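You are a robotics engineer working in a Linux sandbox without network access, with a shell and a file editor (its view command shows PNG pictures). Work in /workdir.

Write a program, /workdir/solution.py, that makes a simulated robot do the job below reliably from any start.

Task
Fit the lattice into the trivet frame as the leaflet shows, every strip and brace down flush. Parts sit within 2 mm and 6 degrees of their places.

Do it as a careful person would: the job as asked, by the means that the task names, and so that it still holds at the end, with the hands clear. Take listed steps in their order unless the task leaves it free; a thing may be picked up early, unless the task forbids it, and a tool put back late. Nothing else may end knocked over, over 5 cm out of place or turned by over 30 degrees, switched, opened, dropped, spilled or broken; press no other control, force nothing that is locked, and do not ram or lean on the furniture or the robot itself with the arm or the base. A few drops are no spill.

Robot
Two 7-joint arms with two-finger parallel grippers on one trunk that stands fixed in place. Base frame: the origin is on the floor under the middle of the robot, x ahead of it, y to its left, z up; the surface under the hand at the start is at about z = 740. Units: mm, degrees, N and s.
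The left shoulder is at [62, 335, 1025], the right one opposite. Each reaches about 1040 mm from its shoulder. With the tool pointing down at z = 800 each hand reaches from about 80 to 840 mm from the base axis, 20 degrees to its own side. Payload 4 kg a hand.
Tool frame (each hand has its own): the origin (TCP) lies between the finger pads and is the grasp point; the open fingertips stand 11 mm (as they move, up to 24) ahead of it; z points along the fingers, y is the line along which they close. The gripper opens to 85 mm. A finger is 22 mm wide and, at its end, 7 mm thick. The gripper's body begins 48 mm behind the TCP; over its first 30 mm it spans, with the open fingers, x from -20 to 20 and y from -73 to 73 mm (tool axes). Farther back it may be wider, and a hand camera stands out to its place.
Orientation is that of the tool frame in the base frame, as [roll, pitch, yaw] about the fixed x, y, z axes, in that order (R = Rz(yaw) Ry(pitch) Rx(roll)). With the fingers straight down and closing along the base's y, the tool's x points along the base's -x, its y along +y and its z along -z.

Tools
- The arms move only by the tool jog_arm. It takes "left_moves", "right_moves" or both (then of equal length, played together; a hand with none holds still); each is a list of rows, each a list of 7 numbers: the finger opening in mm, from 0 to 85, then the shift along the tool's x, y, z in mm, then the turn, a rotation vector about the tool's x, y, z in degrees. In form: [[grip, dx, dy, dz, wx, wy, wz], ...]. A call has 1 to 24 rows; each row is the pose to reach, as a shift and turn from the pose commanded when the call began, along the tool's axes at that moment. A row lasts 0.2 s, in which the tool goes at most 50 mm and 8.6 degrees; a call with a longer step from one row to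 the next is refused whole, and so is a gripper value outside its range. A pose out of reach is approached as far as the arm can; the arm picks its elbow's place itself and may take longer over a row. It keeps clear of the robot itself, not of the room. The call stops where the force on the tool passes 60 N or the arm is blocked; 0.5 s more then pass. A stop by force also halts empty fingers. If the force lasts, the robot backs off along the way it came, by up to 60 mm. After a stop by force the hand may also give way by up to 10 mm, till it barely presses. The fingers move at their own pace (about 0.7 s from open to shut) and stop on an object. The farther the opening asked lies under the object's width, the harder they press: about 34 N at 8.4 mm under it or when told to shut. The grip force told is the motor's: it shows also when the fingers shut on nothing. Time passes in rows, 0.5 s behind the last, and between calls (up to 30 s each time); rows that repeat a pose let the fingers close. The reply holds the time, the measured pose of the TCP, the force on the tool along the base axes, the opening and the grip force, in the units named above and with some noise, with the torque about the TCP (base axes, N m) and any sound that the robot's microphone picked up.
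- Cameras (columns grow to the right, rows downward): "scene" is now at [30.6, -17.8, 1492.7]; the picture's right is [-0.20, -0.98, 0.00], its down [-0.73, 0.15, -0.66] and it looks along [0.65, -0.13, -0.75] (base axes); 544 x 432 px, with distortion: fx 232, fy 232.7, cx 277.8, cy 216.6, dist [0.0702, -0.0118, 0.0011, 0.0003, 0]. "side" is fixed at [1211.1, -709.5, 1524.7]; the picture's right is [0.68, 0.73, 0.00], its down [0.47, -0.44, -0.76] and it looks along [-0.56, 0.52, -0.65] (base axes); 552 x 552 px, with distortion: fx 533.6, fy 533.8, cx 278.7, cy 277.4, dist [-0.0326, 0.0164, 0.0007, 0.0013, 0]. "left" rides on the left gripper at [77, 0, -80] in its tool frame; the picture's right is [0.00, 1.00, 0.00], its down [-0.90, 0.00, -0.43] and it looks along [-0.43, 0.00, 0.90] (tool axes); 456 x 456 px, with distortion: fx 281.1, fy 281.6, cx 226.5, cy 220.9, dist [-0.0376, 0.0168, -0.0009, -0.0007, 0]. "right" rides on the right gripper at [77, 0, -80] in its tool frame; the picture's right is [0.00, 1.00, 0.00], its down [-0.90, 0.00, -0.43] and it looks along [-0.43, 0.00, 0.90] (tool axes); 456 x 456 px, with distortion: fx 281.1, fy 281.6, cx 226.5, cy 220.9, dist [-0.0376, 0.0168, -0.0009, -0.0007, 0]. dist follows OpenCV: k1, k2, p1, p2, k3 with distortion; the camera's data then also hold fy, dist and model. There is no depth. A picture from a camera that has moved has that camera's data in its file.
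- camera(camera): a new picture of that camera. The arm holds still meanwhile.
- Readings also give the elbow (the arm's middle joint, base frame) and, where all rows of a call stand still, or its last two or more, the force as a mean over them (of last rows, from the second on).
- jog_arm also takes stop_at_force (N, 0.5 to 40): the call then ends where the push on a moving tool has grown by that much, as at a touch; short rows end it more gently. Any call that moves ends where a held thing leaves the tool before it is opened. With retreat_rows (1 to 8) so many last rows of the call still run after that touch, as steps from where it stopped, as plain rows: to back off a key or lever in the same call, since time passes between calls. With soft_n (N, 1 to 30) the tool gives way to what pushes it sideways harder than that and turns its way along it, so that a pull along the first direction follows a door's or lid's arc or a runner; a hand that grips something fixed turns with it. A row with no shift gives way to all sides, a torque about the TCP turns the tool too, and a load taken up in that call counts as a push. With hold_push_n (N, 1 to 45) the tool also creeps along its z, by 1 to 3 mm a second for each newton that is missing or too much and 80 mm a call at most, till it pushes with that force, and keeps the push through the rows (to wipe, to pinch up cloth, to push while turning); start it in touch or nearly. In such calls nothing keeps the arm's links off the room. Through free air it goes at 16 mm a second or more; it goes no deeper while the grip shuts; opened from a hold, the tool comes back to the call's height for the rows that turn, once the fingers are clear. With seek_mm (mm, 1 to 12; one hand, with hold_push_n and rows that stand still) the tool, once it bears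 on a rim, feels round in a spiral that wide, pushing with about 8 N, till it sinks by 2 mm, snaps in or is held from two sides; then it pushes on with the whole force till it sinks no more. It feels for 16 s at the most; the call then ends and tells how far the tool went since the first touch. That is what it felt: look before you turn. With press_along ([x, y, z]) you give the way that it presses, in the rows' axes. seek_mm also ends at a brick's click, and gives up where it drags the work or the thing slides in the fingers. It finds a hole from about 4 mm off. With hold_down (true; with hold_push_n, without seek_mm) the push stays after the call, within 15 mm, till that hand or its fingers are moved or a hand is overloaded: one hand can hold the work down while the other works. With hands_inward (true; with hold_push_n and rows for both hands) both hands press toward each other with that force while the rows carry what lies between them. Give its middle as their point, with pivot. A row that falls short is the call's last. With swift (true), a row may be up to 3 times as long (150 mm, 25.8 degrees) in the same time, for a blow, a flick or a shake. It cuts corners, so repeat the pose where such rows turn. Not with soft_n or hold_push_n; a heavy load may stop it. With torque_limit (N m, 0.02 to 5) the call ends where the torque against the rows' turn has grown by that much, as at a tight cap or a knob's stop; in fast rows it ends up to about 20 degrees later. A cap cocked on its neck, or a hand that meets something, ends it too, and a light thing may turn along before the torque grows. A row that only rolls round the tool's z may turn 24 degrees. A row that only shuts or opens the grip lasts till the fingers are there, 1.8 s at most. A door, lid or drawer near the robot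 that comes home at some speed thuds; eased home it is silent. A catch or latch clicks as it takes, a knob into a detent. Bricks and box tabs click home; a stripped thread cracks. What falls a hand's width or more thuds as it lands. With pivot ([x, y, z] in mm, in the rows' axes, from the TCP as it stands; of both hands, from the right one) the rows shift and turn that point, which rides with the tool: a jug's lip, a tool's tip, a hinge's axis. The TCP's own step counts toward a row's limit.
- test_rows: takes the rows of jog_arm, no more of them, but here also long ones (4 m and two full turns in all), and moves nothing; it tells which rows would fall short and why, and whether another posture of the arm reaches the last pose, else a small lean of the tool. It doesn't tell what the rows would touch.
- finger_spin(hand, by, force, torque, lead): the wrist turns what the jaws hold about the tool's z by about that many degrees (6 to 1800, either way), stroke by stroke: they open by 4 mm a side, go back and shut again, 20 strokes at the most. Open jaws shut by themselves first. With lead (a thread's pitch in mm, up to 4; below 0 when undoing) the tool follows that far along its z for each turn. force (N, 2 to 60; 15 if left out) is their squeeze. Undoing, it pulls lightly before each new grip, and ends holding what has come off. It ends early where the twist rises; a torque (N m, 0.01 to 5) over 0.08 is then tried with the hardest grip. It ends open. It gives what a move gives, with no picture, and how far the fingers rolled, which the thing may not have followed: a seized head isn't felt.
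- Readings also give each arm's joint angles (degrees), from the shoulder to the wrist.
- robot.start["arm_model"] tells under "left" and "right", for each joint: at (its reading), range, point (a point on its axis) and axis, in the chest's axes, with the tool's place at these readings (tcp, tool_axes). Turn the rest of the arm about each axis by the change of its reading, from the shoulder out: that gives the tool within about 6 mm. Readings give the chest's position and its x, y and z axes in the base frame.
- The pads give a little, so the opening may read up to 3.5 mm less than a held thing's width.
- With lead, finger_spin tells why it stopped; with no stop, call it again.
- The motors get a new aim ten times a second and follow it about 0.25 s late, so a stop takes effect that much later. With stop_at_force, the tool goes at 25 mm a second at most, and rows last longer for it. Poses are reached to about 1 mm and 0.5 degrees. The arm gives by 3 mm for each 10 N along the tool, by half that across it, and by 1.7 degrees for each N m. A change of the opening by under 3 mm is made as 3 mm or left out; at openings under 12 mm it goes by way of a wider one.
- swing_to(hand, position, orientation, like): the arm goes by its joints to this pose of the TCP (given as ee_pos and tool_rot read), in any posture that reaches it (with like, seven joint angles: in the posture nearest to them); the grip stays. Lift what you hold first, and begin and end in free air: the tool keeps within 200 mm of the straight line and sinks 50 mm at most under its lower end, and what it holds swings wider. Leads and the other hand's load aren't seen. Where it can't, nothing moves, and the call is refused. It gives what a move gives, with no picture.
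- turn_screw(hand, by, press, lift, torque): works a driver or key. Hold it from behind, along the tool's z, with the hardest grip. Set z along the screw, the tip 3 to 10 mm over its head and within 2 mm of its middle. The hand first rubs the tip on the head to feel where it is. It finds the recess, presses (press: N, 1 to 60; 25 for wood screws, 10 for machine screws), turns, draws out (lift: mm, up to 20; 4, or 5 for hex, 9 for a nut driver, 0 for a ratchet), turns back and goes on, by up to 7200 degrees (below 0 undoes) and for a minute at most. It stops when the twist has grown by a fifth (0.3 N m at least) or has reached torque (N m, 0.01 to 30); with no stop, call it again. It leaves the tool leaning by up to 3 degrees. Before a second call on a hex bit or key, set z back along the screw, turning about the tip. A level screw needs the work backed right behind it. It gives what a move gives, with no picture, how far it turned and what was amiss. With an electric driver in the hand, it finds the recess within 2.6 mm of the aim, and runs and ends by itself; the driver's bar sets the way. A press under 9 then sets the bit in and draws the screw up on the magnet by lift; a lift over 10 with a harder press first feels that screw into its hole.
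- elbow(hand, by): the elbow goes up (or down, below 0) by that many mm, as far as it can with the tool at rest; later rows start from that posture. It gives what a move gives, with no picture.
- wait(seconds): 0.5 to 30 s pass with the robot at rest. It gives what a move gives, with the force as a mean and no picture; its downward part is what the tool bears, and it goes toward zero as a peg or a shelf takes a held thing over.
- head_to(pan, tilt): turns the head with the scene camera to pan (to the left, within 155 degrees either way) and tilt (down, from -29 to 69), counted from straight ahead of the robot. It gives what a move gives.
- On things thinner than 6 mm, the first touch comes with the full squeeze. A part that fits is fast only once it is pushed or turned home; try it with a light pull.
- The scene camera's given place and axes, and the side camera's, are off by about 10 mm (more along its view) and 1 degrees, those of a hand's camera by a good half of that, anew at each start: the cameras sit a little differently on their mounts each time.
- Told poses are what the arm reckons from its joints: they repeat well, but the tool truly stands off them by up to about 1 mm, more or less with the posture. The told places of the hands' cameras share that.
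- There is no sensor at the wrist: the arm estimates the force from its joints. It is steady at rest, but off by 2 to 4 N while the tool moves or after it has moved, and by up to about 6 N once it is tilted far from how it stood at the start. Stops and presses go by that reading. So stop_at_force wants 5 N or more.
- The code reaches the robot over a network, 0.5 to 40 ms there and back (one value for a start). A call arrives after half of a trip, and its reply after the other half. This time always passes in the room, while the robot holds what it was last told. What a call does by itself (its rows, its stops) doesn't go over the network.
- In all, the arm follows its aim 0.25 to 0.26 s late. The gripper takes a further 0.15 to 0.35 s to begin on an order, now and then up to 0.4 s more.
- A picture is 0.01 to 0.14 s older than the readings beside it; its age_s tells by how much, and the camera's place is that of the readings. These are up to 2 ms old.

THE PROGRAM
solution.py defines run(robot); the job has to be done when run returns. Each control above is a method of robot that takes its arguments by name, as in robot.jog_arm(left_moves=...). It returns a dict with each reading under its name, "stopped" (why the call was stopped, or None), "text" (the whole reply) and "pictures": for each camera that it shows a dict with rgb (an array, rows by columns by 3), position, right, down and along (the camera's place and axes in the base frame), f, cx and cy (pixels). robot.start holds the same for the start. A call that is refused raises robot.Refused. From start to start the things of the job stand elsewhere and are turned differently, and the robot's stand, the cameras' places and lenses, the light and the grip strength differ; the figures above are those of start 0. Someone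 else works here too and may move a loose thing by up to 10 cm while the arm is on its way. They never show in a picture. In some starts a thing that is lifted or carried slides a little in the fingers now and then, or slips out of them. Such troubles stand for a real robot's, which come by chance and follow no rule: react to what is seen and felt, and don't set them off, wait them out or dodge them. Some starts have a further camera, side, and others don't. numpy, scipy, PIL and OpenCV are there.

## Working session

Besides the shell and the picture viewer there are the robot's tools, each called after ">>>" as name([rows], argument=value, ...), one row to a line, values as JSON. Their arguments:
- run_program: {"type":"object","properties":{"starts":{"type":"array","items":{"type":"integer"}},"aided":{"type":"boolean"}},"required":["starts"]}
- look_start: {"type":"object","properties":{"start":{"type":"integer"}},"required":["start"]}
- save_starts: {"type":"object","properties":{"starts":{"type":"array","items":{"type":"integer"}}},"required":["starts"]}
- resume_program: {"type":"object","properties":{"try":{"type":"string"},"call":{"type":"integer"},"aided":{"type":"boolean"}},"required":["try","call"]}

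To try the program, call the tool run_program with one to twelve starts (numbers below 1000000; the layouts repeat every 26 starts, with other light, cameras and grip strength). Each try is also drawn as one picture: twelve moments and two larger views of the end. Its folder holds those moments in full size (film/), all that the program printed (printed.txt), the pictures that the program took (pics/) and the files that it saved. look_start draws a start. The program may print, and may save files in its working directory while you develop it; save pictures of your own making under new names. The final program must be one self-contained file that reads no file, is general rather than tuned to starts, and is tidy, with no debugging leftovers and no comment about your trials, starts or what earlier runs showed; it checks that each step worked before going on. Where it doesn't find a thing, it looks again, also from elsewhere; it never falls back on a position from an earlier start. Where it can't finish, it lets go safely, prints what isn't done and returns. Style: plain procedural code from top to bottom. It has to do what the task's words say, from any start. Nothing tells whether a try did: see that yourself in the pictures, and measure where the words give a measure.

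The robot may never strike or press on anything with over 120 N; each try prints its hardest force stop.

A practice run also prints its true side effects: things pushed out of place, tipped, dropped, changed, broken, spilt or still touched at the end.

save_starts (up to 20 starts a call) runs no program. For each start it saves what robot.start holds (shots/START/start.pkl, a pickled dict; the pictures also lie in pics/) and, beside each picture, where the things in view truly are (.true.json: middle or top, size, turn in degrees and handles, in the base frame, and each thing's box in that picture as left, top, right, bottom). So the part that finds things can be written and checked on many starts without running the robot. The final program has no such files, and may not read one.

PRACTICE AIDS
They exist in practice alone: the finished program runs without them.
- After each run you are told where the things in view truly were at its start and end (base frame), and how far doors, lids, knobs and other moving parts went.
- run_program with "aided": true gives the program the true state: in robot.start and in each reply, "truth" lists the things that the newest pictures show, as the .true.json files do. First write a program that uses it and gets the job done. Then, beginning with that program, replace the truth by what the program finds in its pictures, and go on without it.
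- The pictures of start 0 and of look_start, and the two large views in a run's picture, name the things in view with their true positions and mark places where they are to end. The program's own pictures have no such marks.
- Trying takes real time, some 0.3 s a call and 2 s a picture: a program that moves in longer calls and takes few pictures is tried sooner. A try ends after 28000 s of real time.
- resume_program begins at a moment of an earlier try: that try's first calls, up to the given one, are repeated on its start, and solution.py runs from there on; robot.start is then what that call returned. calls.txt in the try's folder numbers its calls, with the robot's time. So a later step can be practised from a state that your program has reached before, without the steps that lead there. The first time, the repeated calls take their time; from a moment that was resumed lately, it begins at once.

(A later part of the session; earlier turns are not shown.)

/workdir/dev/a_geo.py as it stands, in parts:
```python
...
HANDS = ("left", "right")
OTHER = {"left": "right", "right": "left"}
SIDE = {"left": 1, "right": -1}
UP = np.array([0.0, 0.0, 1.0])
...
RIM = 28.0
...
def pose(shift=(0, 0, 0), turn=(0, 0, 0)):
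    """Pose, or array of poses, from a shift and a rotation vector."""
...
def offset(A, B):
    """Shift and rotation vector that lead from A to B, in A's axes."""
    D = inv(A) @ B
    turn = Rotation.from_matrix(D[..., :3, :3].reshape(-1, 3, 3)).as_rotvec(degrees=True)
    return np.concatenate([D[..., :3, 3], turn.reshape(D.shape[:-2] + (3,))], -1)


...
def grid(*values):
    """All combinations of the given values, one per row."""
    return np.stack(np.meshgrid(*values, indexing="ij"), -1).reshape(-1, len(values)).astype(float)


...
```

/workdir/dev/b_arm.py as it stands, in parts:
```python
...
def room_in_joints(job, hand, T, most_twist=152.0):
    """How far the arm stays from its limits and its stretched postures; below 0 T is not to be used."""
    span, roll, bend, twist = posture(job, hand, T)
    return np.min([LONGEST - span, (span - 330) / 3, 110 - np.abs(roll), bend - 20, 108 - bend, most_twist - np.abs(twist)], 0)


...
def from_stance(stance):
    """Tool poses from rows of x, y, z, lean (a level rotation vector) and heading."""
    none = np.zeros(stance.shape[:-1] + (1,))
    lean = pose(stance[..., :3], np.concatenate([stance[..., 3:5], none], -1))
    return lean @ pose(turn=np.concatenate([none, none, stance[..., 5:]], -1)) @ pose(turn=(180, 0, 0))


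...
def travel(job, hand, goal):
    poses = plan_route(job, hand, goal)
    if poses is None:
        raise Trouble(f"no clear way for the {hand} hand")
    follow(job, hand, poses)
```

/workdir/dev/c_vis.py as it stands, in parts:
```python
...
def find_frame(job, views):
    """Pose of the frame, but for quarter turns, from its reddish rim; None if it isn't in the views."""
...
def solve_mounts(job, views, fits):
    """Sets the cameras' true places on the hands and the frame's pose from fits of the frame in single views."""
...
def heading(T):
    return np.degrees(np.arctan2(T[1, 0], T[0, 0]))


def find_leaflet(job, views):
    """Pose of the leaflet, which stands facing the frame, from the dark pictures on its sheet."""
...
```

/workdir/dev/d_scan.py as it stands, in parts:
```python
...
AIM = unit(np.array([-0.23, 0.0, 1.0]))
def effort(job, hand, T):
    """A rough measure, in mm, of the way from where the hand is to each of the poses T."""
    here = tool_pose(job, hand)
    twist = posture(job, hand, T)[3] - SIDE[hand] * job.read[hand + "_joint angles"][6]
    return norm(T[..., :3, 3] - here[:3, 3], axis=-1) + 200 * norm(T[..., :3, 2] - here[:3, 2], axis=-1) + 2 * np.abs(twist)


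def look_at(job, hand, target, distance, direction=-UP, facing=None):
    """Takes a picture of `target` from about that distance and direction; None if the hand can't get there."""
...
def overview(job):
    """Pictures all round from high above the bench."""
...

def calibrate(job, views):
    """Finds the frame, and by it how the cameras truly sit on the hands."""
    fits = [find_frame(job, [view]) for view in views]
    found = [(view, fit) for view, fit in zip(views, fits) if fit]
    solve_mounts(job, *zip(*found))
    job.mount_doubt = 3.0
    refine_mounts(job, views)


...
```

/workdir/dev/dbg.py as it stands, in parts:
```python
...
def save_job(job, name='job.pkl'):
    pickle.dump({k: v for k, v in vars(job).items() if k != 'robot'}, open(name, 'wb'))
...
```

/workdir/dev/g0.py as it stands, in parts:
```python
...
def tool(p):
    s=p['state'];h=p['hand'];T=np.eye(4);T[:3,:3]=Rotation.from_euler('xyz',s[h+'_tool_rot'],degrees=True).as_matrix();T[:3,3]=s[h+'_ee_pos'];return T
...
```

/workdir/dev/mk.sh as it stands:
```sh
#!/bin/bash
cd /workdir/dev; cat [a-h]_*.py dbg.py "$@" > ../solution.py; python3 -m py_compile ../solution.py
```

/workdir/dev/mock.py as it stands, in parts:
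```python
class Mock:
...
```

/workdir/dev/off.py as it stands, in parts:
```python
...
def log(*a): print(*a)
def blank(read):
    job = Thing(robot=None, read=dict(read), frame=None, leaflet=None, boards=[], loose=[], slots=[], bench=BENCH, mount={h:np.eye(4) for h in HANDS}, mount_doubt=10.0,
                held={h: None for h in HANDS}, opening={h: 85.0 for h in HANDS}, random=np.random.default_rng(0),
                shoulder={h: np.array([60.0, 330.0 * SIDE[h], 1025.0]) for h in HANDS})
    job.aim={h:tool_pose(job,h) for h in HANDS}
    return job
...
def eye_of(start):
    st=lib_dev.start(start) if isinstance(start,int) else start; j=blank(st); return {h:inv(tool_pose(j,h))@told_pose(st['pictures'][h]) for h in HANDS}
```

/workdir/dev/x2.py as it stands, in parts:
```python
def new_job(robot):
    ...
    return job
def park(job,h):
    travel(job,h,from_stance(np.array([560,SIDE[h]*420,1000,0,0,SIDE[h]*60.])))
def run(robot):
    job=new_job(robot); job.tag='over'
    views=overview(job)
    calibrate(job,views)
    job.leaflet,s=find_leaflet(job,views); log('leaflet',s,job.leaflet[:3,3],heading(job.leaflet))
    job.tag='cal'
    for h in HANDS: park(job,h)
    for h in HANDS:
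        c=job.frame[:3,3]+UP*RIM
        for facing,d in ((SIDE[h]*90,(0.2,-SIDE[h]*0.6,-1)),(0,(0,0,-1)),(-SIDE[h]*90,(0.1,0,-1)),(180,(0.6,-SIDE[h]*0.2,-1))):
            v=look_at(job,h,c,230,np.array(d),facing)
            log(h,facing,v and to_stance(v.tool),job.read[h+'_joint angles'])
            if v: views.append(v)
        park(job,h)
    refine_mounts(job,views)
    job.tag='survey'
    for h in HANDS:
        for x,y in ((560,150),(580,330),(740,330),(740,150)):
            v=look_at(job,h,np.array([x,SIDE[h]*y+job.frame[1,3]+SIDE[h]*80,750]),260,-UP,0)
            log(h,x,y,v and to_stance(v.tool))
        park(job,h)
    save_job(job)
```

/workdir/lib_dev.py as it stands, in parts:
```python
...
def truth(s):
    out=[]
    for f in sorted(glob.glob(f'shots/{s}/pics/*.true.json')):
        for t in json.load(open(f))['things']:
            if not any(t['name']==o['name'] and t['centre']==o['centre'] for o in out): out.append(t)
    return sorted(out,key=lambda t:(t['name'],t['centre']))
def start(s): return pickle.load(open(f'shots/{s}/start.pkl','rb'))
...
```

```bash
cd /workdir/dev; python3 - <<'E'
s=open('d_scan.py').read()
s=s[:s.index('def calibrate(')]
s+='''def park(job, hand):
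    """Takes a hand out to its own side, where it is in nobody's way."""
    if SIDE[hand] * job.read[hand + "_ee_pos"][1] < 510 or job.read[hand + "_ee_pos"][2] < 940:
        stances = grid([520], [SIDE[hand] * 540], [960], [0], [0], np.arange(-180, 180, 20))
        T = from_stance(stances)
        T = T[room_in_joints(job, hand, T, 100) > 0]
        travel(job, hand, T[effort(job, hand, T).argmin()])


def calibrate(job, views):
    """Finds the frame and the leaflet, and by the frame how the cameras truly sit on the hands."""
    found = [(view, find_frame(job, [view])) for view in views]
    log('over', [fit and round(fit.support, 2) for _, fit in found])
    found = [(view, fit) for view, fit in found if fit and fit.support > 0.85]
    solve_mounts(job, *zip(*found))
    job.mount_doubt = 3.0
    job.leaflet, score = find_leaflet(job, views)
    log('leaflet', score, job.leaflet[:3, 3], heading(job.leaflet))
    close = []
    for hand in HANDS:
        park(job, OTHER[hand])
        s = SIDE[hand]
        for facing, direction in ((90 * s, (0.3, -0.6 * s, -1)), (0, (0, 0, -1)), (-90 * s, (0.2, 0, -1)), (180, (0.7, -0.2 * s, -1))):
            close.append(look_at(job, hand, job.frame[:3, 3] + RIM * UP, 230, np.array(direction), facing))
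    found += [(view, find_frame(job, [view])) for view in close if view]
    log('close', [fit and round(fit.support, 2) for _, fit in found])
    found = [(view, fit) for view, fit in found if fit and fit.support > 0.85]
    misses = solve_mounts(job, *zip(*found))
    job.mount_doubt = 0.0
    log('mount', misses, offset(np.eye(4), job.mount['left']), offset(np.eye(4), job.mount['right']), job.frame[:3, 3], heading(job.frame))


def survey(job):
    """Pictures from above of all the bench within reach."""
    views = []
    for hand in HANDS[::-1]:
        park(job, OTHER[hand])
        for row, y in enumerate(SIDE[hand] * np.array([70, 210, 350, 490])):
            for x in (520, 660, 800)[::(-1) ** row]:
                views.append(look_at(job, hand, np.array([x, y, job.bench]), 260))
    return [view for view in views if view]
'''
open('d_scan.py','w').write(s)
s=open('x2.py').read()
s=s[:s.index('def park(')]+'''def run(robot):
    job=new_job(robot); job.tag='over'
    views=overview(job); job.tag='cal'
    calibrate(job,views)
    save_job(job)
    job.tag='survey'
    log(len(survey(job)))
'''
open('x2.py','w').write(s)
E
cat > t4.py <<'E'
exec(open('/workdir/dev/off.py').read()); exec(open('/workdir/dev/mock.py').read())
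def scene(s):
    job=blank(lib_dev.start(s)); job.robot=Mock(lib_dev.start(s)); job.eye=eye_of(s)
    tr=lib_dev.truth(s); f=[t for t in tr if t['name']=='trivet frame'][0]
    job.frame=pose(f['centre'][:2]+[740],(0,0,f['yaw']))
    l=[t for t in tr if t['name']=='trivet leaflet']
    y=l[0]['centre'][1] if l else f['centre'][1]
    job.leaflet=pose((765,y,740),(0,0,180)) if s==14 else pose((540 if s==25 else 490,y,740))
    return job
if __name__=='__main__':
  for s in (0,7,14,19,25):
    job=scene(s); t=time.time(); L=job.leaflet; job.leaflet=None
    try:
        overview(job); job.leaflet=L; V=survey(job); print(s,len(V),job.robot.calls,job.robot.rows,round(time.time()-t,1))
        print([int(np.degrees(np.arccos(-(v.tool[:3,:3]@AIM)[2]))) for v in V])
    except Trouble as e: print(s,e)
E
cd ..; python3 dev/t4.py; dev/mk.sh x2.py
```

```text
0 24 36 302 1.4
[6, 1, 2, 1, 1, 5, 3, 1, 1, 1, 1, 1, 5, 1, 2, 1, 1, 1, 1, 1, 1, 1, 1, 1]
7 24 37 328 1.5
[6, 1, 2, 1, 1, 1, 1, 1, 1, 1, 1, 1, 1, 2, 1, 1, 1, 1, 1, 1, 1, 2, 2, 2]
14 24 36 286 1.4
[1, 1, 3, 3, 3, 3, 1, 1, 1, 1, 1, 1, 1, 1, 2, 2, 2, 2, 1, 1, 1, 1, 1, 1]
19 24 37 319 1.3
[1, 2, 1, 1, 1, 1, 1, 1, 1, 2, 2, 2, 2, 2, 1, 1, 1, 1, 1, 1, 1, 2, 2, 2]
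25 24 37 349 1.4
[3, 3, 1, 1, 1, 3, 1, 1, 1, 3, 3, 3, 3, 2, 1, 1, 1, 1, 1, 1, 1, 2, 2, 2]
```

>>> run_program(starts=[26,27,33,43,46,40,51,29])

```text
start 26: the program ran to its end; ended at 134 s after 85 calls; force stops 0; side effects: none; picture: runs/014_start26/film.png
truly, at the start (base frame, mm): trivet frame middle [755.0, -129.0, 754.0], turned 167.0 degrees; bearer strip middle [755.0, -395.0, 760.0], turned 90.0 degrees; cross strip middle [494.0, -472.0, 743.0], turned -86.0 degrees; bearer strip middle [711.0, -395.0, 760.0], turned 90.0 degrees; cross strip middle [579.0, -395.0, 760.0], turned 90.0 degrees; bearer strip middle [667.0, -395.0, 760.0], turned 90.0 degrees; cross strip middle [535.0, -395.0, 760.0], turned 90.0 degrees; cherry brace middle [711.0, 94.0, 760.0], turned 75.0 degrees; cherry brace middle [791.0, 203.0, 742.0], turned 137.0 degrees; cherry brace middle [635.0, 92.0, 760.0], turned 90.0 degrees; cherry brace middle [574.0, 133.0, 760.0], turned -163.0 degrees; cherry brace middle [754.0, 149.0, 760.0], turned -8.0 degrees; cherry brace middle [647.0, 157.0, 760.0], turned -167.0 degrees; cherry brace middle [682.0, 258.0, 742.0], turned -158.0 degrees; cherry brace middle [585.0, 237.0, 760.0], turned -173.0 degrees; brace board middle [660.0, 140.0, 748.0], turned 90.0 degrees
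truly, at the end (base frame, mm): trivet frame middle [755.0, -129.0, 754.0], turned 167.0 degrees; bearer strip middle [755.0, -395.0, 760.0], turned 90.0 degrees; cross strip middle [494.0, -472.0, 743.0], turned -86.0 degrees; bearer strip middle [711.0, -395.0, 760.0], turned 90.0 degrees; cross strip middle [579.0, -395.0, 760.0], turned 90.0 degrees; bearer strip middle [667.0, -395.0, 760.0], turned 90.0 degrees; cross strip middle [535.0, -395.0, 760.0], turned 90.0 degrees; cherry brace middle [711.0, 94.0, 760.0], turned 75.0 degrees; cherry brace middle [791.0, 203.0, 742.0], turned 137.0 degrees; cherry brace middle [635.0, 92.0, 760.0], turned 90.0 degrees; cherry brace middle [574.0, 133.0, 760.0], turned -163.0 degrees; cherry brace middle [754.0, 149.0, 760.0], turned -8.0 degrees; cherry brace middle [647.0, 157.0, 760.0], turned -167.0 degrees; cherry brace middle [682.0, 258.0, 742.0], turned -158.0 degrees; cherry brace middle [585.0, 237.0, 760.0], turned -173.0 degrees; blue cloth middle [377.0, 308.0, 759.0], its own corners [[423.0, 261.0, 741.0], [466.0, 332.0, 759.0], [284.0, 351.0, 741.0], [287.0, 207.0, 741.0]], 27% lying open

start 27: the program ran to its end; ended at 136 s after 85 calls; force stops 0; side effects: none; picture: runs/014_start27/film.png
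truly, at the start (base frame, mm): trivet frame middle [780.0, 19.0, 754.0], turned 7.0 degrees; bearer strip middle [755.0, -245.0, 760.0], turned 90.0 degrees; cross strip middle [623.0, -245.0, 760.0], turned 90.0 degrees; bearer strip middle [711.0, -245.0, 760.0], turned 90.0 degrees; cross strip middle [579.0, -245.0, 760.0], turned 90.0 degrees; bearer strip middle [667.0, -245.0, 760.0], turned 90.0 degrees; cross strip middle [493.0, -320.0, 752.0], turned -51.0 degrees; cherry brace middle [756.0, 266.0, 760.0], turned -42.0 degrees; cherry brace middle [693.0, 369.0, 760.0], turned -75.0 degrees; cherry brace middle [635.0, 242.0, 760.0], turned 90.0 degrees; cherry brace middle [585.0, 201.0, 760.0], turned 23.0 degrees; cherry brace middle [687.0, 308.0, 760.0], turned 152.0 degrees; cherry brace middle [776.0, 336.0, 742.0], turned -91.0 degrees; cherry brace middle [634.0, 374.0, 760.0], turned -26.0 degrees; cherry brace middle [542.0, 296.0, 749.0], turned -92.0 degrees; trivet leaflet middle [384.0, 28.0, 873.0], turned 91.0 degrees
truly, at the end (base frame, mm): trivet frame middle [780.0, 19.0, 754.0], turned 7.0 degrees; bearer strip middle [755.0, -245.0, 760.0], turned 90.0 degrees; cross strip middle [623.0, -245.0, 760.0], turned 90.0 degrees; bearer strip middle [711.0, -245.0, 760.0], turned 90.0 degrees; cross strip middle [579.0, -245.0, 760.0], turned 90.0 degrees; bearer strip middle [667.0, -245.0, 760.0], turned 90.0 degrees; cross strip middle [493.0, -320.0, 752.0], turned -51.0 degrees; cherry brace middle [756.0, 266.0, 760.0], turned -42.0 degrees; cherry brace middle [693.0, 369.0, 760.0], turned -75.0 degrees; cherry brace middle [635.0, 242.0, 760.0], turned 90.0 degrees; cherry brace middle [585.0, 201.0, 760.0], turned 23.0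 degrees; cherry brace middle [687.0, 308.0, 760.0], turned 152.0 degrees; cherry brace middle [776.0, 336.0, 742.0], turned -91.0 degrees; cherry brace middle [634.0, 374.0, 760.0], turned -26.0 degrees; cherry brace middle [542.0, 296.0, 749.0], turned -92.0 degrees; blue cloth middle [377.0, 458.0, 759.0], its own corners [[423.0, 411.0, 741.0], [466.0, 482.0, 759.0], [284.0, 501.0, 741.0], [287.0, 357.0, 741.0]], 27% lying open

start 33: the program crashed; ended at 14 s after 10 calls; force stops 0; side effects: none; picture: runs/014_start33/film.png
truly, at the start (base frame, mm): trivet frame middle [666.0, 89.0, 754.0], turned -173.0 degrees; bearer strip middle [755.0, -195.0, 760.0], turned 90.0 degrees; cross strip middle [491.0, -234.0, 743.0], turned 84.0 degrees; bearer strip middle [711.0, -195.0, 760.0], turned 90.0 degrees; cross strip middle [579.0, -195.0, 760.0], turned 90.0 degrees; bearer strip middle [634.0, -232.0, 760.0], turned -81.0 degrees; cross strip middle [535.0, -195.0, 760.0], turned 90.0 degrees; cherry brace middle [735.0, 292.0, 760.0], turned 90.0 degrees; cherry brace middle [729.0, 432.0, 760.0], turned 156.0 degrees; cherry brace middle [635.0, 292.0, 760.0], turned 90.0 degrees; cherry brace middle [585.0, 271.0, 760.0], turned 91.0 degrees; cherry brace middle [756.0, 343.0, 760.0], turned -3.0 degrees; cherry brace middle [625.0, 455.0, 749.0], turned 161.0 degrees; cherry brace middle [635.0, 388.0, 760.0], turned 90.0 degrees; cherry brace middle [533.0, 326.0, 742.0], turned -90.0 degrees; trivet leaflet middle [390.0, 84.0, 873.0], turned 92.0 degrees
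truly, at the end (base frame, mm): trivet frame middle [666.0, 89.0, 754.0], turned -173.0 degrees; bearer strip middle [755.0, -195.0, 760.0], turned 90.0 degrees; cross strip middle [491.0, -234.0, 743.0], turned 84.0 degrees; bearer strip middle [711.0, -195.0, 760.0], turned 90.0 degrees; cross strip middle [579.0, -195.0, 760.0], turned 90.0 degrees; bearer strip middle [634.0, -232.0, 760.0], turned -81.0 degrees; cross strip middle [535.0, -195.0, 760.0], turned 90.0 degrees; cherry brace middle [735.0, 292.0, 760.0], turned 90.0 degrees; cherry brace middle [729.0, 432.0, 760.0], turned 156.0 degrees; cherry brace middle [635.0, 292.0, 760.0], turned 90.0 degrees; cherry brace middle [585.0, 271.0, 760.0], turned 91.0 degrees; cherry brace middle [756.0, 343.0, 760.0], turned -3.0 degrees; cherry brace middle [625.0, 455.0, 749.0], turned 161.0 degrees; cherry brace middle [635.0, 388.0, 760.0], turned 90.0 degrees; cherry brace middle [533.0, 326.0, 742.0], turned -90.0 degrees; strip board middle [645.0, -195.0, 748.0], turned 90.0 degrees
Traceback (most recent call last):
  File "solution.py", line 899, in run
    views=overview(job); job.tag='cal'
  File "solution.py", line 816, in overview
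    travel(job, hand, from_stance(np.array([x, SIDE[hand] * y, 1060, 0, 0, -SIDE[hand] * 20 - way * twist])))
    ~~~~~~^^^^^^^^^^^^^^^^^^^^^^^^^^^^^^^^^^^^^^^^^^^^^^^^^^^^^^^^^^^^^^^^^^^^^^^^^^^^^^^^^^^^^^^^^^^^^^^^^^^
  File "solution.py", line 455, in travel
    raise Trouble(f"no clear way for the {hand} hand")
<run_path>.Trouble: no clear way for the left hand

start 43: the program ran to its end; ended at 135 s after 85 calls; force stops 0; side effects: none; picture: runs/014_start43/film.png
truly, at the start (base frame, mm): trivet frame middle [765.0, -78.0, 754.0], turned -114.0 degrees; bearer strip middle [755.0, -345.0, 760.0], turned 90.0 degrees; cross strip middle [491.0, -295.0, 743.0], turned -96.0 degrees; bearer strip middle [711.0, -345.0, 760.0], turned 90.0 degrees; cross strip middle [579.0, -345.0, 760.0], turned 90.0 degrees; bearer strip middle [667.0, -345.0, 760.0], turned 90.0 degrees; cross strip middle [547.0, -222.0, 759.0], turned -89.0 degrees; cherry brace middle [724.0, 264.0, 760.0], turned 76.0 degrees; cherry brace middle [664.0, 188.0, 760.0], turned 110.0 degrees; cherry brace middle [655.0, 275.0, 760.0], turned 36.0 degrees; cherry brace middle [538.0, 223.0, 742.0], turned 85.0 degrees; cherry brace middle [756.0, 307.0, 749.0], turned 58.0 degrees; cherry brace middle [607.0, 183.0, 760.0], turned 97.0 degrees; cherry brace middle [768.0, 145.0, 749.0], turned 90.0 degrees; cherry brace middle [535.0, 283.0, 742.0], turned -64.0 degrees; trivet leaflet middle [394.0, -58.0, 873.0], turned 88.0 degrees
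truly, at the end (base frame, mm): trivet frame middle [765.0, -78.0, 754.0], turned -114.0 degrees; bearer strip middle [755.0, -345.0, 760.0], turned 90.0 degrees; cross strip middle [491.0, -295.0, 743.0], turned -96.0 degrees; bearer strip middle [711.0, -345.0, 760.0], turned 90.0 degrees; cross strip middle [579.0, -345.0, 760.0], turned 90.0 degrees; bearer strip middle [667.0, -345.0, 760.0], turned 90.0 degrees; cross strip middle [547.0, -222.0, 759.0], turned -89.0 degrees; cherry brace middle [724.0, 264.0, 760.0], turned 76.0 degrees; cherry brace middle [664.0, 188.0, 760.0], turned 110.0 degrees; cherry brace middle [655.0, 275.0, 760.0], turned 36.0 degrees; cherry brace middle [538.0, 223.0, 742.0], turned 85.0 degrees; cherry brace middle [756.0, 307.0, 749.0], turned 58.0 degrees; cherry brace middle [607.0, 183.0, 760.0], turned 97.0 degrees; cherry brace middle [768.0, 145.0, 749.0], turned 90.0 degrees; cherry brace middle [535.0, 283.0, 742.0], turned -64.0 degrees; blue cloth middle [377.0, 358.0, 759.0], its own corners [[423.0, 311.0, 741.0], [466.0, 382.0, 759.0], [284.0, 401.0, 741.0], [287.0, 257.0, 741.0]], 27% lying open

start 46: the program ran to its end; ended at 134 s after 85 calls; force stops 0; side effects: none; picture: runs/014_start46/film.png
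truly, at the start (base frame, mm): trivet frame middle [797.0, -33.0, 754.0], turned -78.0 degrees; bearer strip middle [755.0, -295.0, 760.0], turned 90.0 degrees; cross strip middle [605.0, -264.0, 757.0], turned -82.0 degrees; bearer strip middle [711.0, -295.0, 760.0], turned 90.0 degrees; cross strip middle [579.0, -295.0, 760.0], turned 90.0 degrees; bearer strip middle [667.0, -295.0, 760.0], turned 90.0 degrees; cross strip middle [535.0, -295.0, 760.0], turned 90.0 degrees; cherry brace middle [610.0, 248.0, 760.0], turned 89.0 degrees; cherry brace middle [685.0, 188.0, 760.0], turned 90.0 degrees; cherry brace middle [668.0, 295.0, 760.0], turned 58.0 degrees; cherry brace middle [650.0, 130.0, 749.0], turned -1.0 degrees; cherry brace middle [727.0, 322.0, 760.0], turned 180.0 degrees; cherry brace middle [764.0, 266.0, 760.0], turned 108.0 degrees; cherry brace middle [636.0, 284.0, 760.0], turned 90.0 degrees; cherry brace middle [746.0, 164.0, 760.0], turned 14.0 degrees; trivet leaflet middle [392.0, -123.0, 873.0], turned 92.0 degrees
truly, at the end (base frame, mm): trivet frame middle [797.0, -33.0, 754.0], turned -78.0 degrees; bearer strip middle [755.0, -295.0, 760.0], turned 90.0 degrees; cross strip middle [605.0, -264.0, 757.0], turned -82.0 degrees; bearer strip middle [711.0, -295.0, 760.0], turned 90.0 degrees; cross strip middle [579.0, -295.0, 760.0], turned 90.0 degrees; bearer strip middle [667.0, -295.0, 760.0], turned 90.0 degrees; cross strip middle [535.0, -295.0, 760.0], turned 90.0 degrees; cherry brace middle [610.0, 248.0, 760.0], turned 89.0 degrees; cherry brace middle [685.0, 188.0, 760.0], turned 90.0 degrees; cherry brace middle [668.0, 295.0, 760.0], turned 58.0 degrees; cherry brace middle [650.0, 130.0, 749.0], turned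 -1.0 degrees; cherry brace middle [727.0, 322.0, 760.0], turned 180.0 degrees; cherry brace middle [764.0, 266.0, 760.0], turned 108.0 degrees; cherry brace middle [636.0, 284.0, 760.0], turned 90.0 degrees; cherry brace middle [746.0, 164.0, 760.0], turned 14.0 degrees; blue cloth middle [377.0, 408.0, 759.0], its own corners [[423.0, 361.0, 741.0], [466.0, 432.0, 759.0], [284.0, 451.0, 741.0], [287.0, 307.0, 741.0]], 27% lying open

start 40: the program ran to its end; ended at 124 s after 85 calls; force stops 0; side effects: none; picture: runs/014_start40/film.png
truly, at the start (base frame, mm): trivet frame middle [564.0, 7.0, 754.0], turned -2.0 degrees; bearer strip middle [495.0, 295.0, 760.0], turned -90.0 degrees; cross strip middle [735.0, 353.0, 760.0], turned -92.0 degrees; bearer strip middle [539.0, 295.0, 760.0], turned -90.0 degrees; cross strip middle [671.0, 295.0, 760.0], turned -90.0 degrees; bearer strip middle [597.0, 234.0, 760.0], turned -82.0 degrees; cross strip middle [715.0, 295.0, 760.0], turned -90.0 degrees; cherry brace middle [547.0, -220.0, 760.0], turned -100.0 degrees; cherry brace middle [579.0, -334.0, 760.0], turned 3.0 degrees; cherry brace middle [466.0, -318.0, 755.0], turned 11.0 degrees; cherry brace middle [708.0, -182.0, 742.0], turned -92.0 degrees; cherry brace middle [514.0, -268.0, 760.0], turned 92.0 degrees; cherry brace middle [602.0, -249.0, 760.0], turned 161.0 degrees; cherry brace middle [464.0, -205.0, 742.0], turned -119.0 degrees; cherry brace middle [665.0, -288.0, 760.0], turned -90.0 degrees; brace board middle [590.0, -240.0, 748.0], turned -90.0 degrees
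truly, at the end (base frame, mm): trivet frame middle [564.0, 7.0, 754.0], turned -2.0 degrees; bearer strip middle [495.0, 295.0, 760.0], turned -90.0 degrees; cross strip middle [735.0, 353.0, 760.0], turned -92.0 degrees; bearer strip middle [539.0, 295.0, 760.0], turned -90.0 degrees; cross strip middle [671.0, 295.0, 760.0], turned -90.0 degrees; bearer strip middle [597.0, 234.0, 760.0], turned -82.0 degrees; cross strip middle [715.0, 295.0, 760.0], turned -90.0 degrees; cherry brace middle [547.0, -220.0, 760.0], turned -100.0 degrees; cherry brace middle [579.0, -334.0, 760.0], turned 3.0 degrees; cherry brace middle [466.0, -318.0, 755.0], turned 11.0 degrees; cherry brace middle [708.0, -182.0, 742.0], turned -92.0 degrees; cherry brace middle [514.0, -268.0, 760.0], turned 92.0 degrees; cherry brace middle [602.0, -249.0, 760.0], turned 161.0 degrees; cherry brace middle [464.0, -205.0, 742.0], turned -119.0 degrees; cherry brace middle [665.0, -288.0, 760.0], turned -90.0 degrees; strip board middle [605.0, 295.0, 748.0], turned -90.0 degrees

start 51: the program ran to its end; ended at 142 s after 86 calls; force stops 0; side effects: none; picture: runs/014_start51/film.png
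truly, at the start (base frame, mm): trivet frame middle [709.0, -91.0, 754.0], turned 96.0 degrees; bearer strip middle [805.0, -345.0, 760.0], turned 90.0 degrees; cross strip middle [673.0, -345.0, 760.0], turned 90.0 degrees; bearer strip middle [761.0, -345.0, 760.0], turned 90.0 degrees; cross strip middle [629.0, -345.0, 760.0], turned 90.0 degrees; bearer strip middle [717.0, -345.0, 760.0], turned 90.0 degrees; cross strip middle [546.0, -399.0, 758.0], turned -128.0 degrees; cherry brace middle [785.0, 142.0, 760.0], turned 90.0 degrees; cherry brace middle [828.0, 150.0, 749.0], turned 86.0 degrees; cherry brace middle [761.0, 233.0, 760.0], turned -104.0 degrees; cherry brace middle [590.0, 211.0, 742.0], turned -101.0 degrees; cherry brace middle [741.0, 176.0, 760.0], turned 173.0 degrees; cherry brace middle [741.0, 318.0, 749.0], turned 132.0 degrees; cherry brace middle [809.0, 255.0, 760.0], turned 98.0 degrees; cherry brace middle [711.0, 69.0, 742.0], turned -160.0 degrees; trivet leaflet middle [444.0, -66.0, 873.0], turned 91.0 degrees
truly, at the end (base frame, mm): trivet frame middle [709.0, -91.0, 754.0], turned 96.0 degrees; bearer strip middle [805.0, -345.0, 760.0], turned 90.0 degrees; cross strip middle [673.0, -345.0, 760.0], turned 90.0 degrees; bearer strip middle [761.0, -345.0, 760.0], turned 90.0 degrees; cross strip middle [629.0, -345.0, 760.0], turned 90.0 degrees; bearer strip middle [717.0, -345.0, 760.0], turned 90.0 degrees; cross strip middle [546.0, -399.0, 758.0], turned -128.0 degrees; cherry brace middle [785.0, 142.0, 760.0], turned 90.0 degrees; cherry brace middle [828.0, 150.0, 749.0], turned 86.0 degrees; cherry brace middle [761.0, 233.0, 760.0], turned -104.0 degrees; cherry brace middle [590.0, 211.0, 742.0],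 turned -101.0 degrees; cherry brace middle [741.0, 176.0, 760.0], turned 173.0 degrees; cherry brace middle [741.0, 318.0, 749.0], turned 132.0 degrees; cherry brace middle [809.0, 255.0, 760.0], turned 98.0 degrees; cherry brace middle [711.0, 69.0, 742.0], turned -160.0 degrees; blue cloth middle [427.0, 358.0, 759.0], its own corners [[473.0, 311.0, 741.0], [516.0, 382.0, 759.0], [334.0, 401.0, 741.0], [337.0, 257.0, 741.0]], 27% lying open

start 29: the program ran to its end; ended at 131 s after 85 calls; force stops 0; side effects: none; picture: runs/014_start29/film.png
truly, at the start (base frame, mm): trivet frame middle [710.0, -118.0, 754.0], turned -103.0 degrees; bearer strip middle [755.0, -395.0, 760.0], turned 90.0 degrees; cross strip middle [623.0, -395.0, 760.0], turned 90.0 degrees; bearer strip middle [711.0, -395.0, 760.0], turned 90.0 degrees; cross strip middle [536.0, -420.0, 760.0], turned 47.0 degrees; bearer strip middle [667.0, -395.0, 760.0], turned 90.0 degrees; cross strip middle [685.0, -284.0, 760.0], turned -180.0 degrees; cherry brace middle [697.0, 121.0, 760.0], turned -48.0 degrees; cherry brace middle [781.0, 248.0, 749.0], turned -81.0 degrees; cherry brace middle [635.0, 92.0, 760.0], turned 90.0 degrees; cherry brace middle [541.0, 230.0, 742.0], turned 101.0 degrees; cherry brace middle [783.0, 99.0, 749.0], turned 156.0 degrees; cherry brace middle [700.0, 275.0, 742.0], turned -33.0 degrees; cherry brace middle [596.0, 255.0, 756.0], turned -77.0 degrees; cherry brace middle [544.0, 65.0, 749.0], turned 89.0 degrees; brace board middle [660.0, 140.0, 748.0], turned 90.0 degrees
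truly, at the end (base frame, mm): trivet frame middle [710.0, -118.0, 754.0], turned -103.0 degrees; bearer strip middle [755.0, -395.0, 760.0], turned 90.0 degrees; cross strip middle [623.0, -395.0, 760.0], turned 90.0 degrees; bearer strip middle [711.0, -395.0, 760.0], turned 90.0 degrees; cross strip middle [536.0, -420.0, 760.0], turned 47.0 degrees; bearer strip middle [667.0, -395.0, 760.0], turned 90.0 degrees; cross strip middle [685.0, -284.0, 760.0], turned -180.0 degrees; cherry brace middle [697.0, 121.0, 760.0], turned -48.0 degrees; cherry brace middle [781.0, 248.0, 749.0], turned -81.0 degrees; cherry brace middle [635.0, 92.0, 760.0], turned 90.0 degrees; cherry brace middle [541.0, 230.0, 742.0], turned 101.0 degrees; cherry brace middle [783.0, 99.0, 749.0], turned 156.0 degrees; cherry brace middle [700.0, 275.0, 742.0], turned -33.0 degrees; cherry brace middle [596.0, 255.0, 756.0], turned -77.0 degrees; cherry brace middle [544.0, 65.0, 749.0], turned 89.0 degrees; blue cloth middle [377.0, 308.0, 759.0], its own corners [[423.0, 261.0, 741.0], [466.0, 332.0, 759.0], [284.0, 351.0, 741.0], [287.0, 207.0, 741.0]], 27% lying open
```

```bash
cd /workdir; for d in runs/014*; do echo $d; cat $d/log.txt | sed 's/np.float64//g; s/[()]//g' | tr -s ' ' | cut -c1-260; done
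```

```text
runs/014_start26
over [None, None, None, None, 0.99, 1.0, 1.0, 1.0]
leaflet 0.7751331877976168 [ 486.74 -148.97 739.99] 1.308896071955027
close [0.99, 1.0, 1.0, 1.0, 0.98, 0.98, 0.98, 0.98, 1.0, 1.0, 0.99, 1.0]
mount [5.62 7.13 4.26 1.9 1.2 1.3 0.9 0.84 5.5 6.46 4.37 3.33] [-2.8 4.04 6.95 0.31 -0.02 0.47] [ 2.34 3.8 1.31 0.31 0.79 -0.23] [ 754.77 -129.29 739.76] -12.793115815581833
24
runs/014_start27
over [None, None, 1.0, 1.0, None, None, 1.0, 1.0]
leaflet 0.7937132856153306 [478.38 24.26 740.02] 0.8491191057068485
close [1.0, 1.0, 1.0, 1.0, 0.98, 1.0, 0.99, 0.99, 0.98, 0.99, 0.99, 1.0]
mount [10.2 14.47 10.39 5.38 2.37 1.19 2.06 1.41 1.56 1.22 1.05 1.58] [ 2.93 -1.91 1.08 0.88 -0.31 0.14] [-1.97 -2.12 -2.35 0.5 -0.09 0.48] [780.08 18.48 740.51] 7.073037720328103
24
runs/014_start29
over [None, None, 0.96, None, 1.0, 0.97, 0.99, 0.99]
leaflet 0.7924767330964101 [ 495.61 -123.42 740.3 ] 0.0423466665186501
close [0.96, 1.0, 0.97, 0.99, 0.99, 0.96, 1.0, 0.99, 0.98, 0.99, 1.0, 0.99, 0.95]
mount [19.62 3.59 5.86 6.46 3.43 1.86 1.79 0.75 1.14 4.22 2.86 2.83 3.52] [-0.23 3.09 19.52 -0.73 0.18 0.09] [-0.69 -6.43 3.82 -0.68 0.69 -0.46] [ 711.36 -117.81 738.34] -12.768672112282607
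24
runs/014_start33
runs/014_start40
over [0.99, 1.0, 0.97, 1.0, 0.99, 1.0, 1.0, 1.0]
leaflet 0.8042740671526 [766.24 28.09 739.93] -179.42755339842503
close [0.99, 1.0, 0.97, 1.0, 0.99, 1.0, 1.0, 1.0, 0.98, 1.0, 1.0, 1.0, 0.99, 1.0, 1.0, 1.0]
mount [5.25 5.34 6.9 6.03 6.23 4.66 3.47 5.48 5.19 8.66 7.19 4.78 3.37 4.59 2.48 3.37] [-5.58 -1.95 2.74 -0.11 -0.83 0.78] [ 0.44 2.37 -2.06 -0.26 0.53 -0.3 ] [564.32 6.36 737.99] -2.261475832400895
24
runs/014_start43
over [None, None, 1.0, None, 1.0, 1.0, 1.0, 0.99]
leaflet 0.7859792208420389 [489.05 -62.8 740.4 ] -1.5095074690511379
close [1.0, 1.0, 1.0, 1.0, 0.99, 0.97, 1.0, 1.0, 1.0, 1.0, 1.0, 0.99, 0.99]
mount [ 6.92 18.18 16.77 18.22 7.63 2.19 1.12 3.43 3.22 1.49 3.09 1.52 1.82] [-0.6 -2.38 9.57 0.17 -0.09 -0.22] [ 2.33 -2.09 15.85 -0.24 0.26 -0.14] [766.04 -76.91 738.2 ] -24.2324503580549
24
runs/014_start46
over [None, None, 1.0, None, None, None, 1.0, 0.76]
leaflet 0.794375181423811 [ 485.69 -123.7 739.75] 2.3732334646389313
close [1.0, 1.0, 1.0, 1.0, 1.0, 1.0, 0.98, 1.0, 1.0, 1.0]
mount [12.53 17.99 1.64 2.39 1.95 1.64 2.25 2.72 1.52 1.77] [ -4.31 -1.4 -15.32 0.01 0.53 -0.51] [ 7.6 0.88 -1.98 -0.41 0.55 -0.25] [796.43 -32.19 739.27] 13.107352532609706
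24
runs/014_start51
over [1.0, 1.0, 1.0, 1.0, 0.92, 1.0, None, None]
leaflet 0.766731590551599 [538.27 -66.16 739.7 ] 1.3532822597280658
close [1.0, 1.0, 1.0, 1.0, 0.92, 1.0, 1.0, 1.0, 1.0, 0.97, 1.0, 1.0, 1.0, 0.98]
mount [11.82 10.99 18.87 9.17 2.96 7.78 1.22 1.14 1.19 1.68 3.93 5.43 5.17 3.77] [ 1.77 0.45 -6.25 0. -0.26 0.76] [ 4.41 3.72 -10.56 0.28 0.06 1.26] [708.91 -91.11 739.97] 5.813874122896759
24
```

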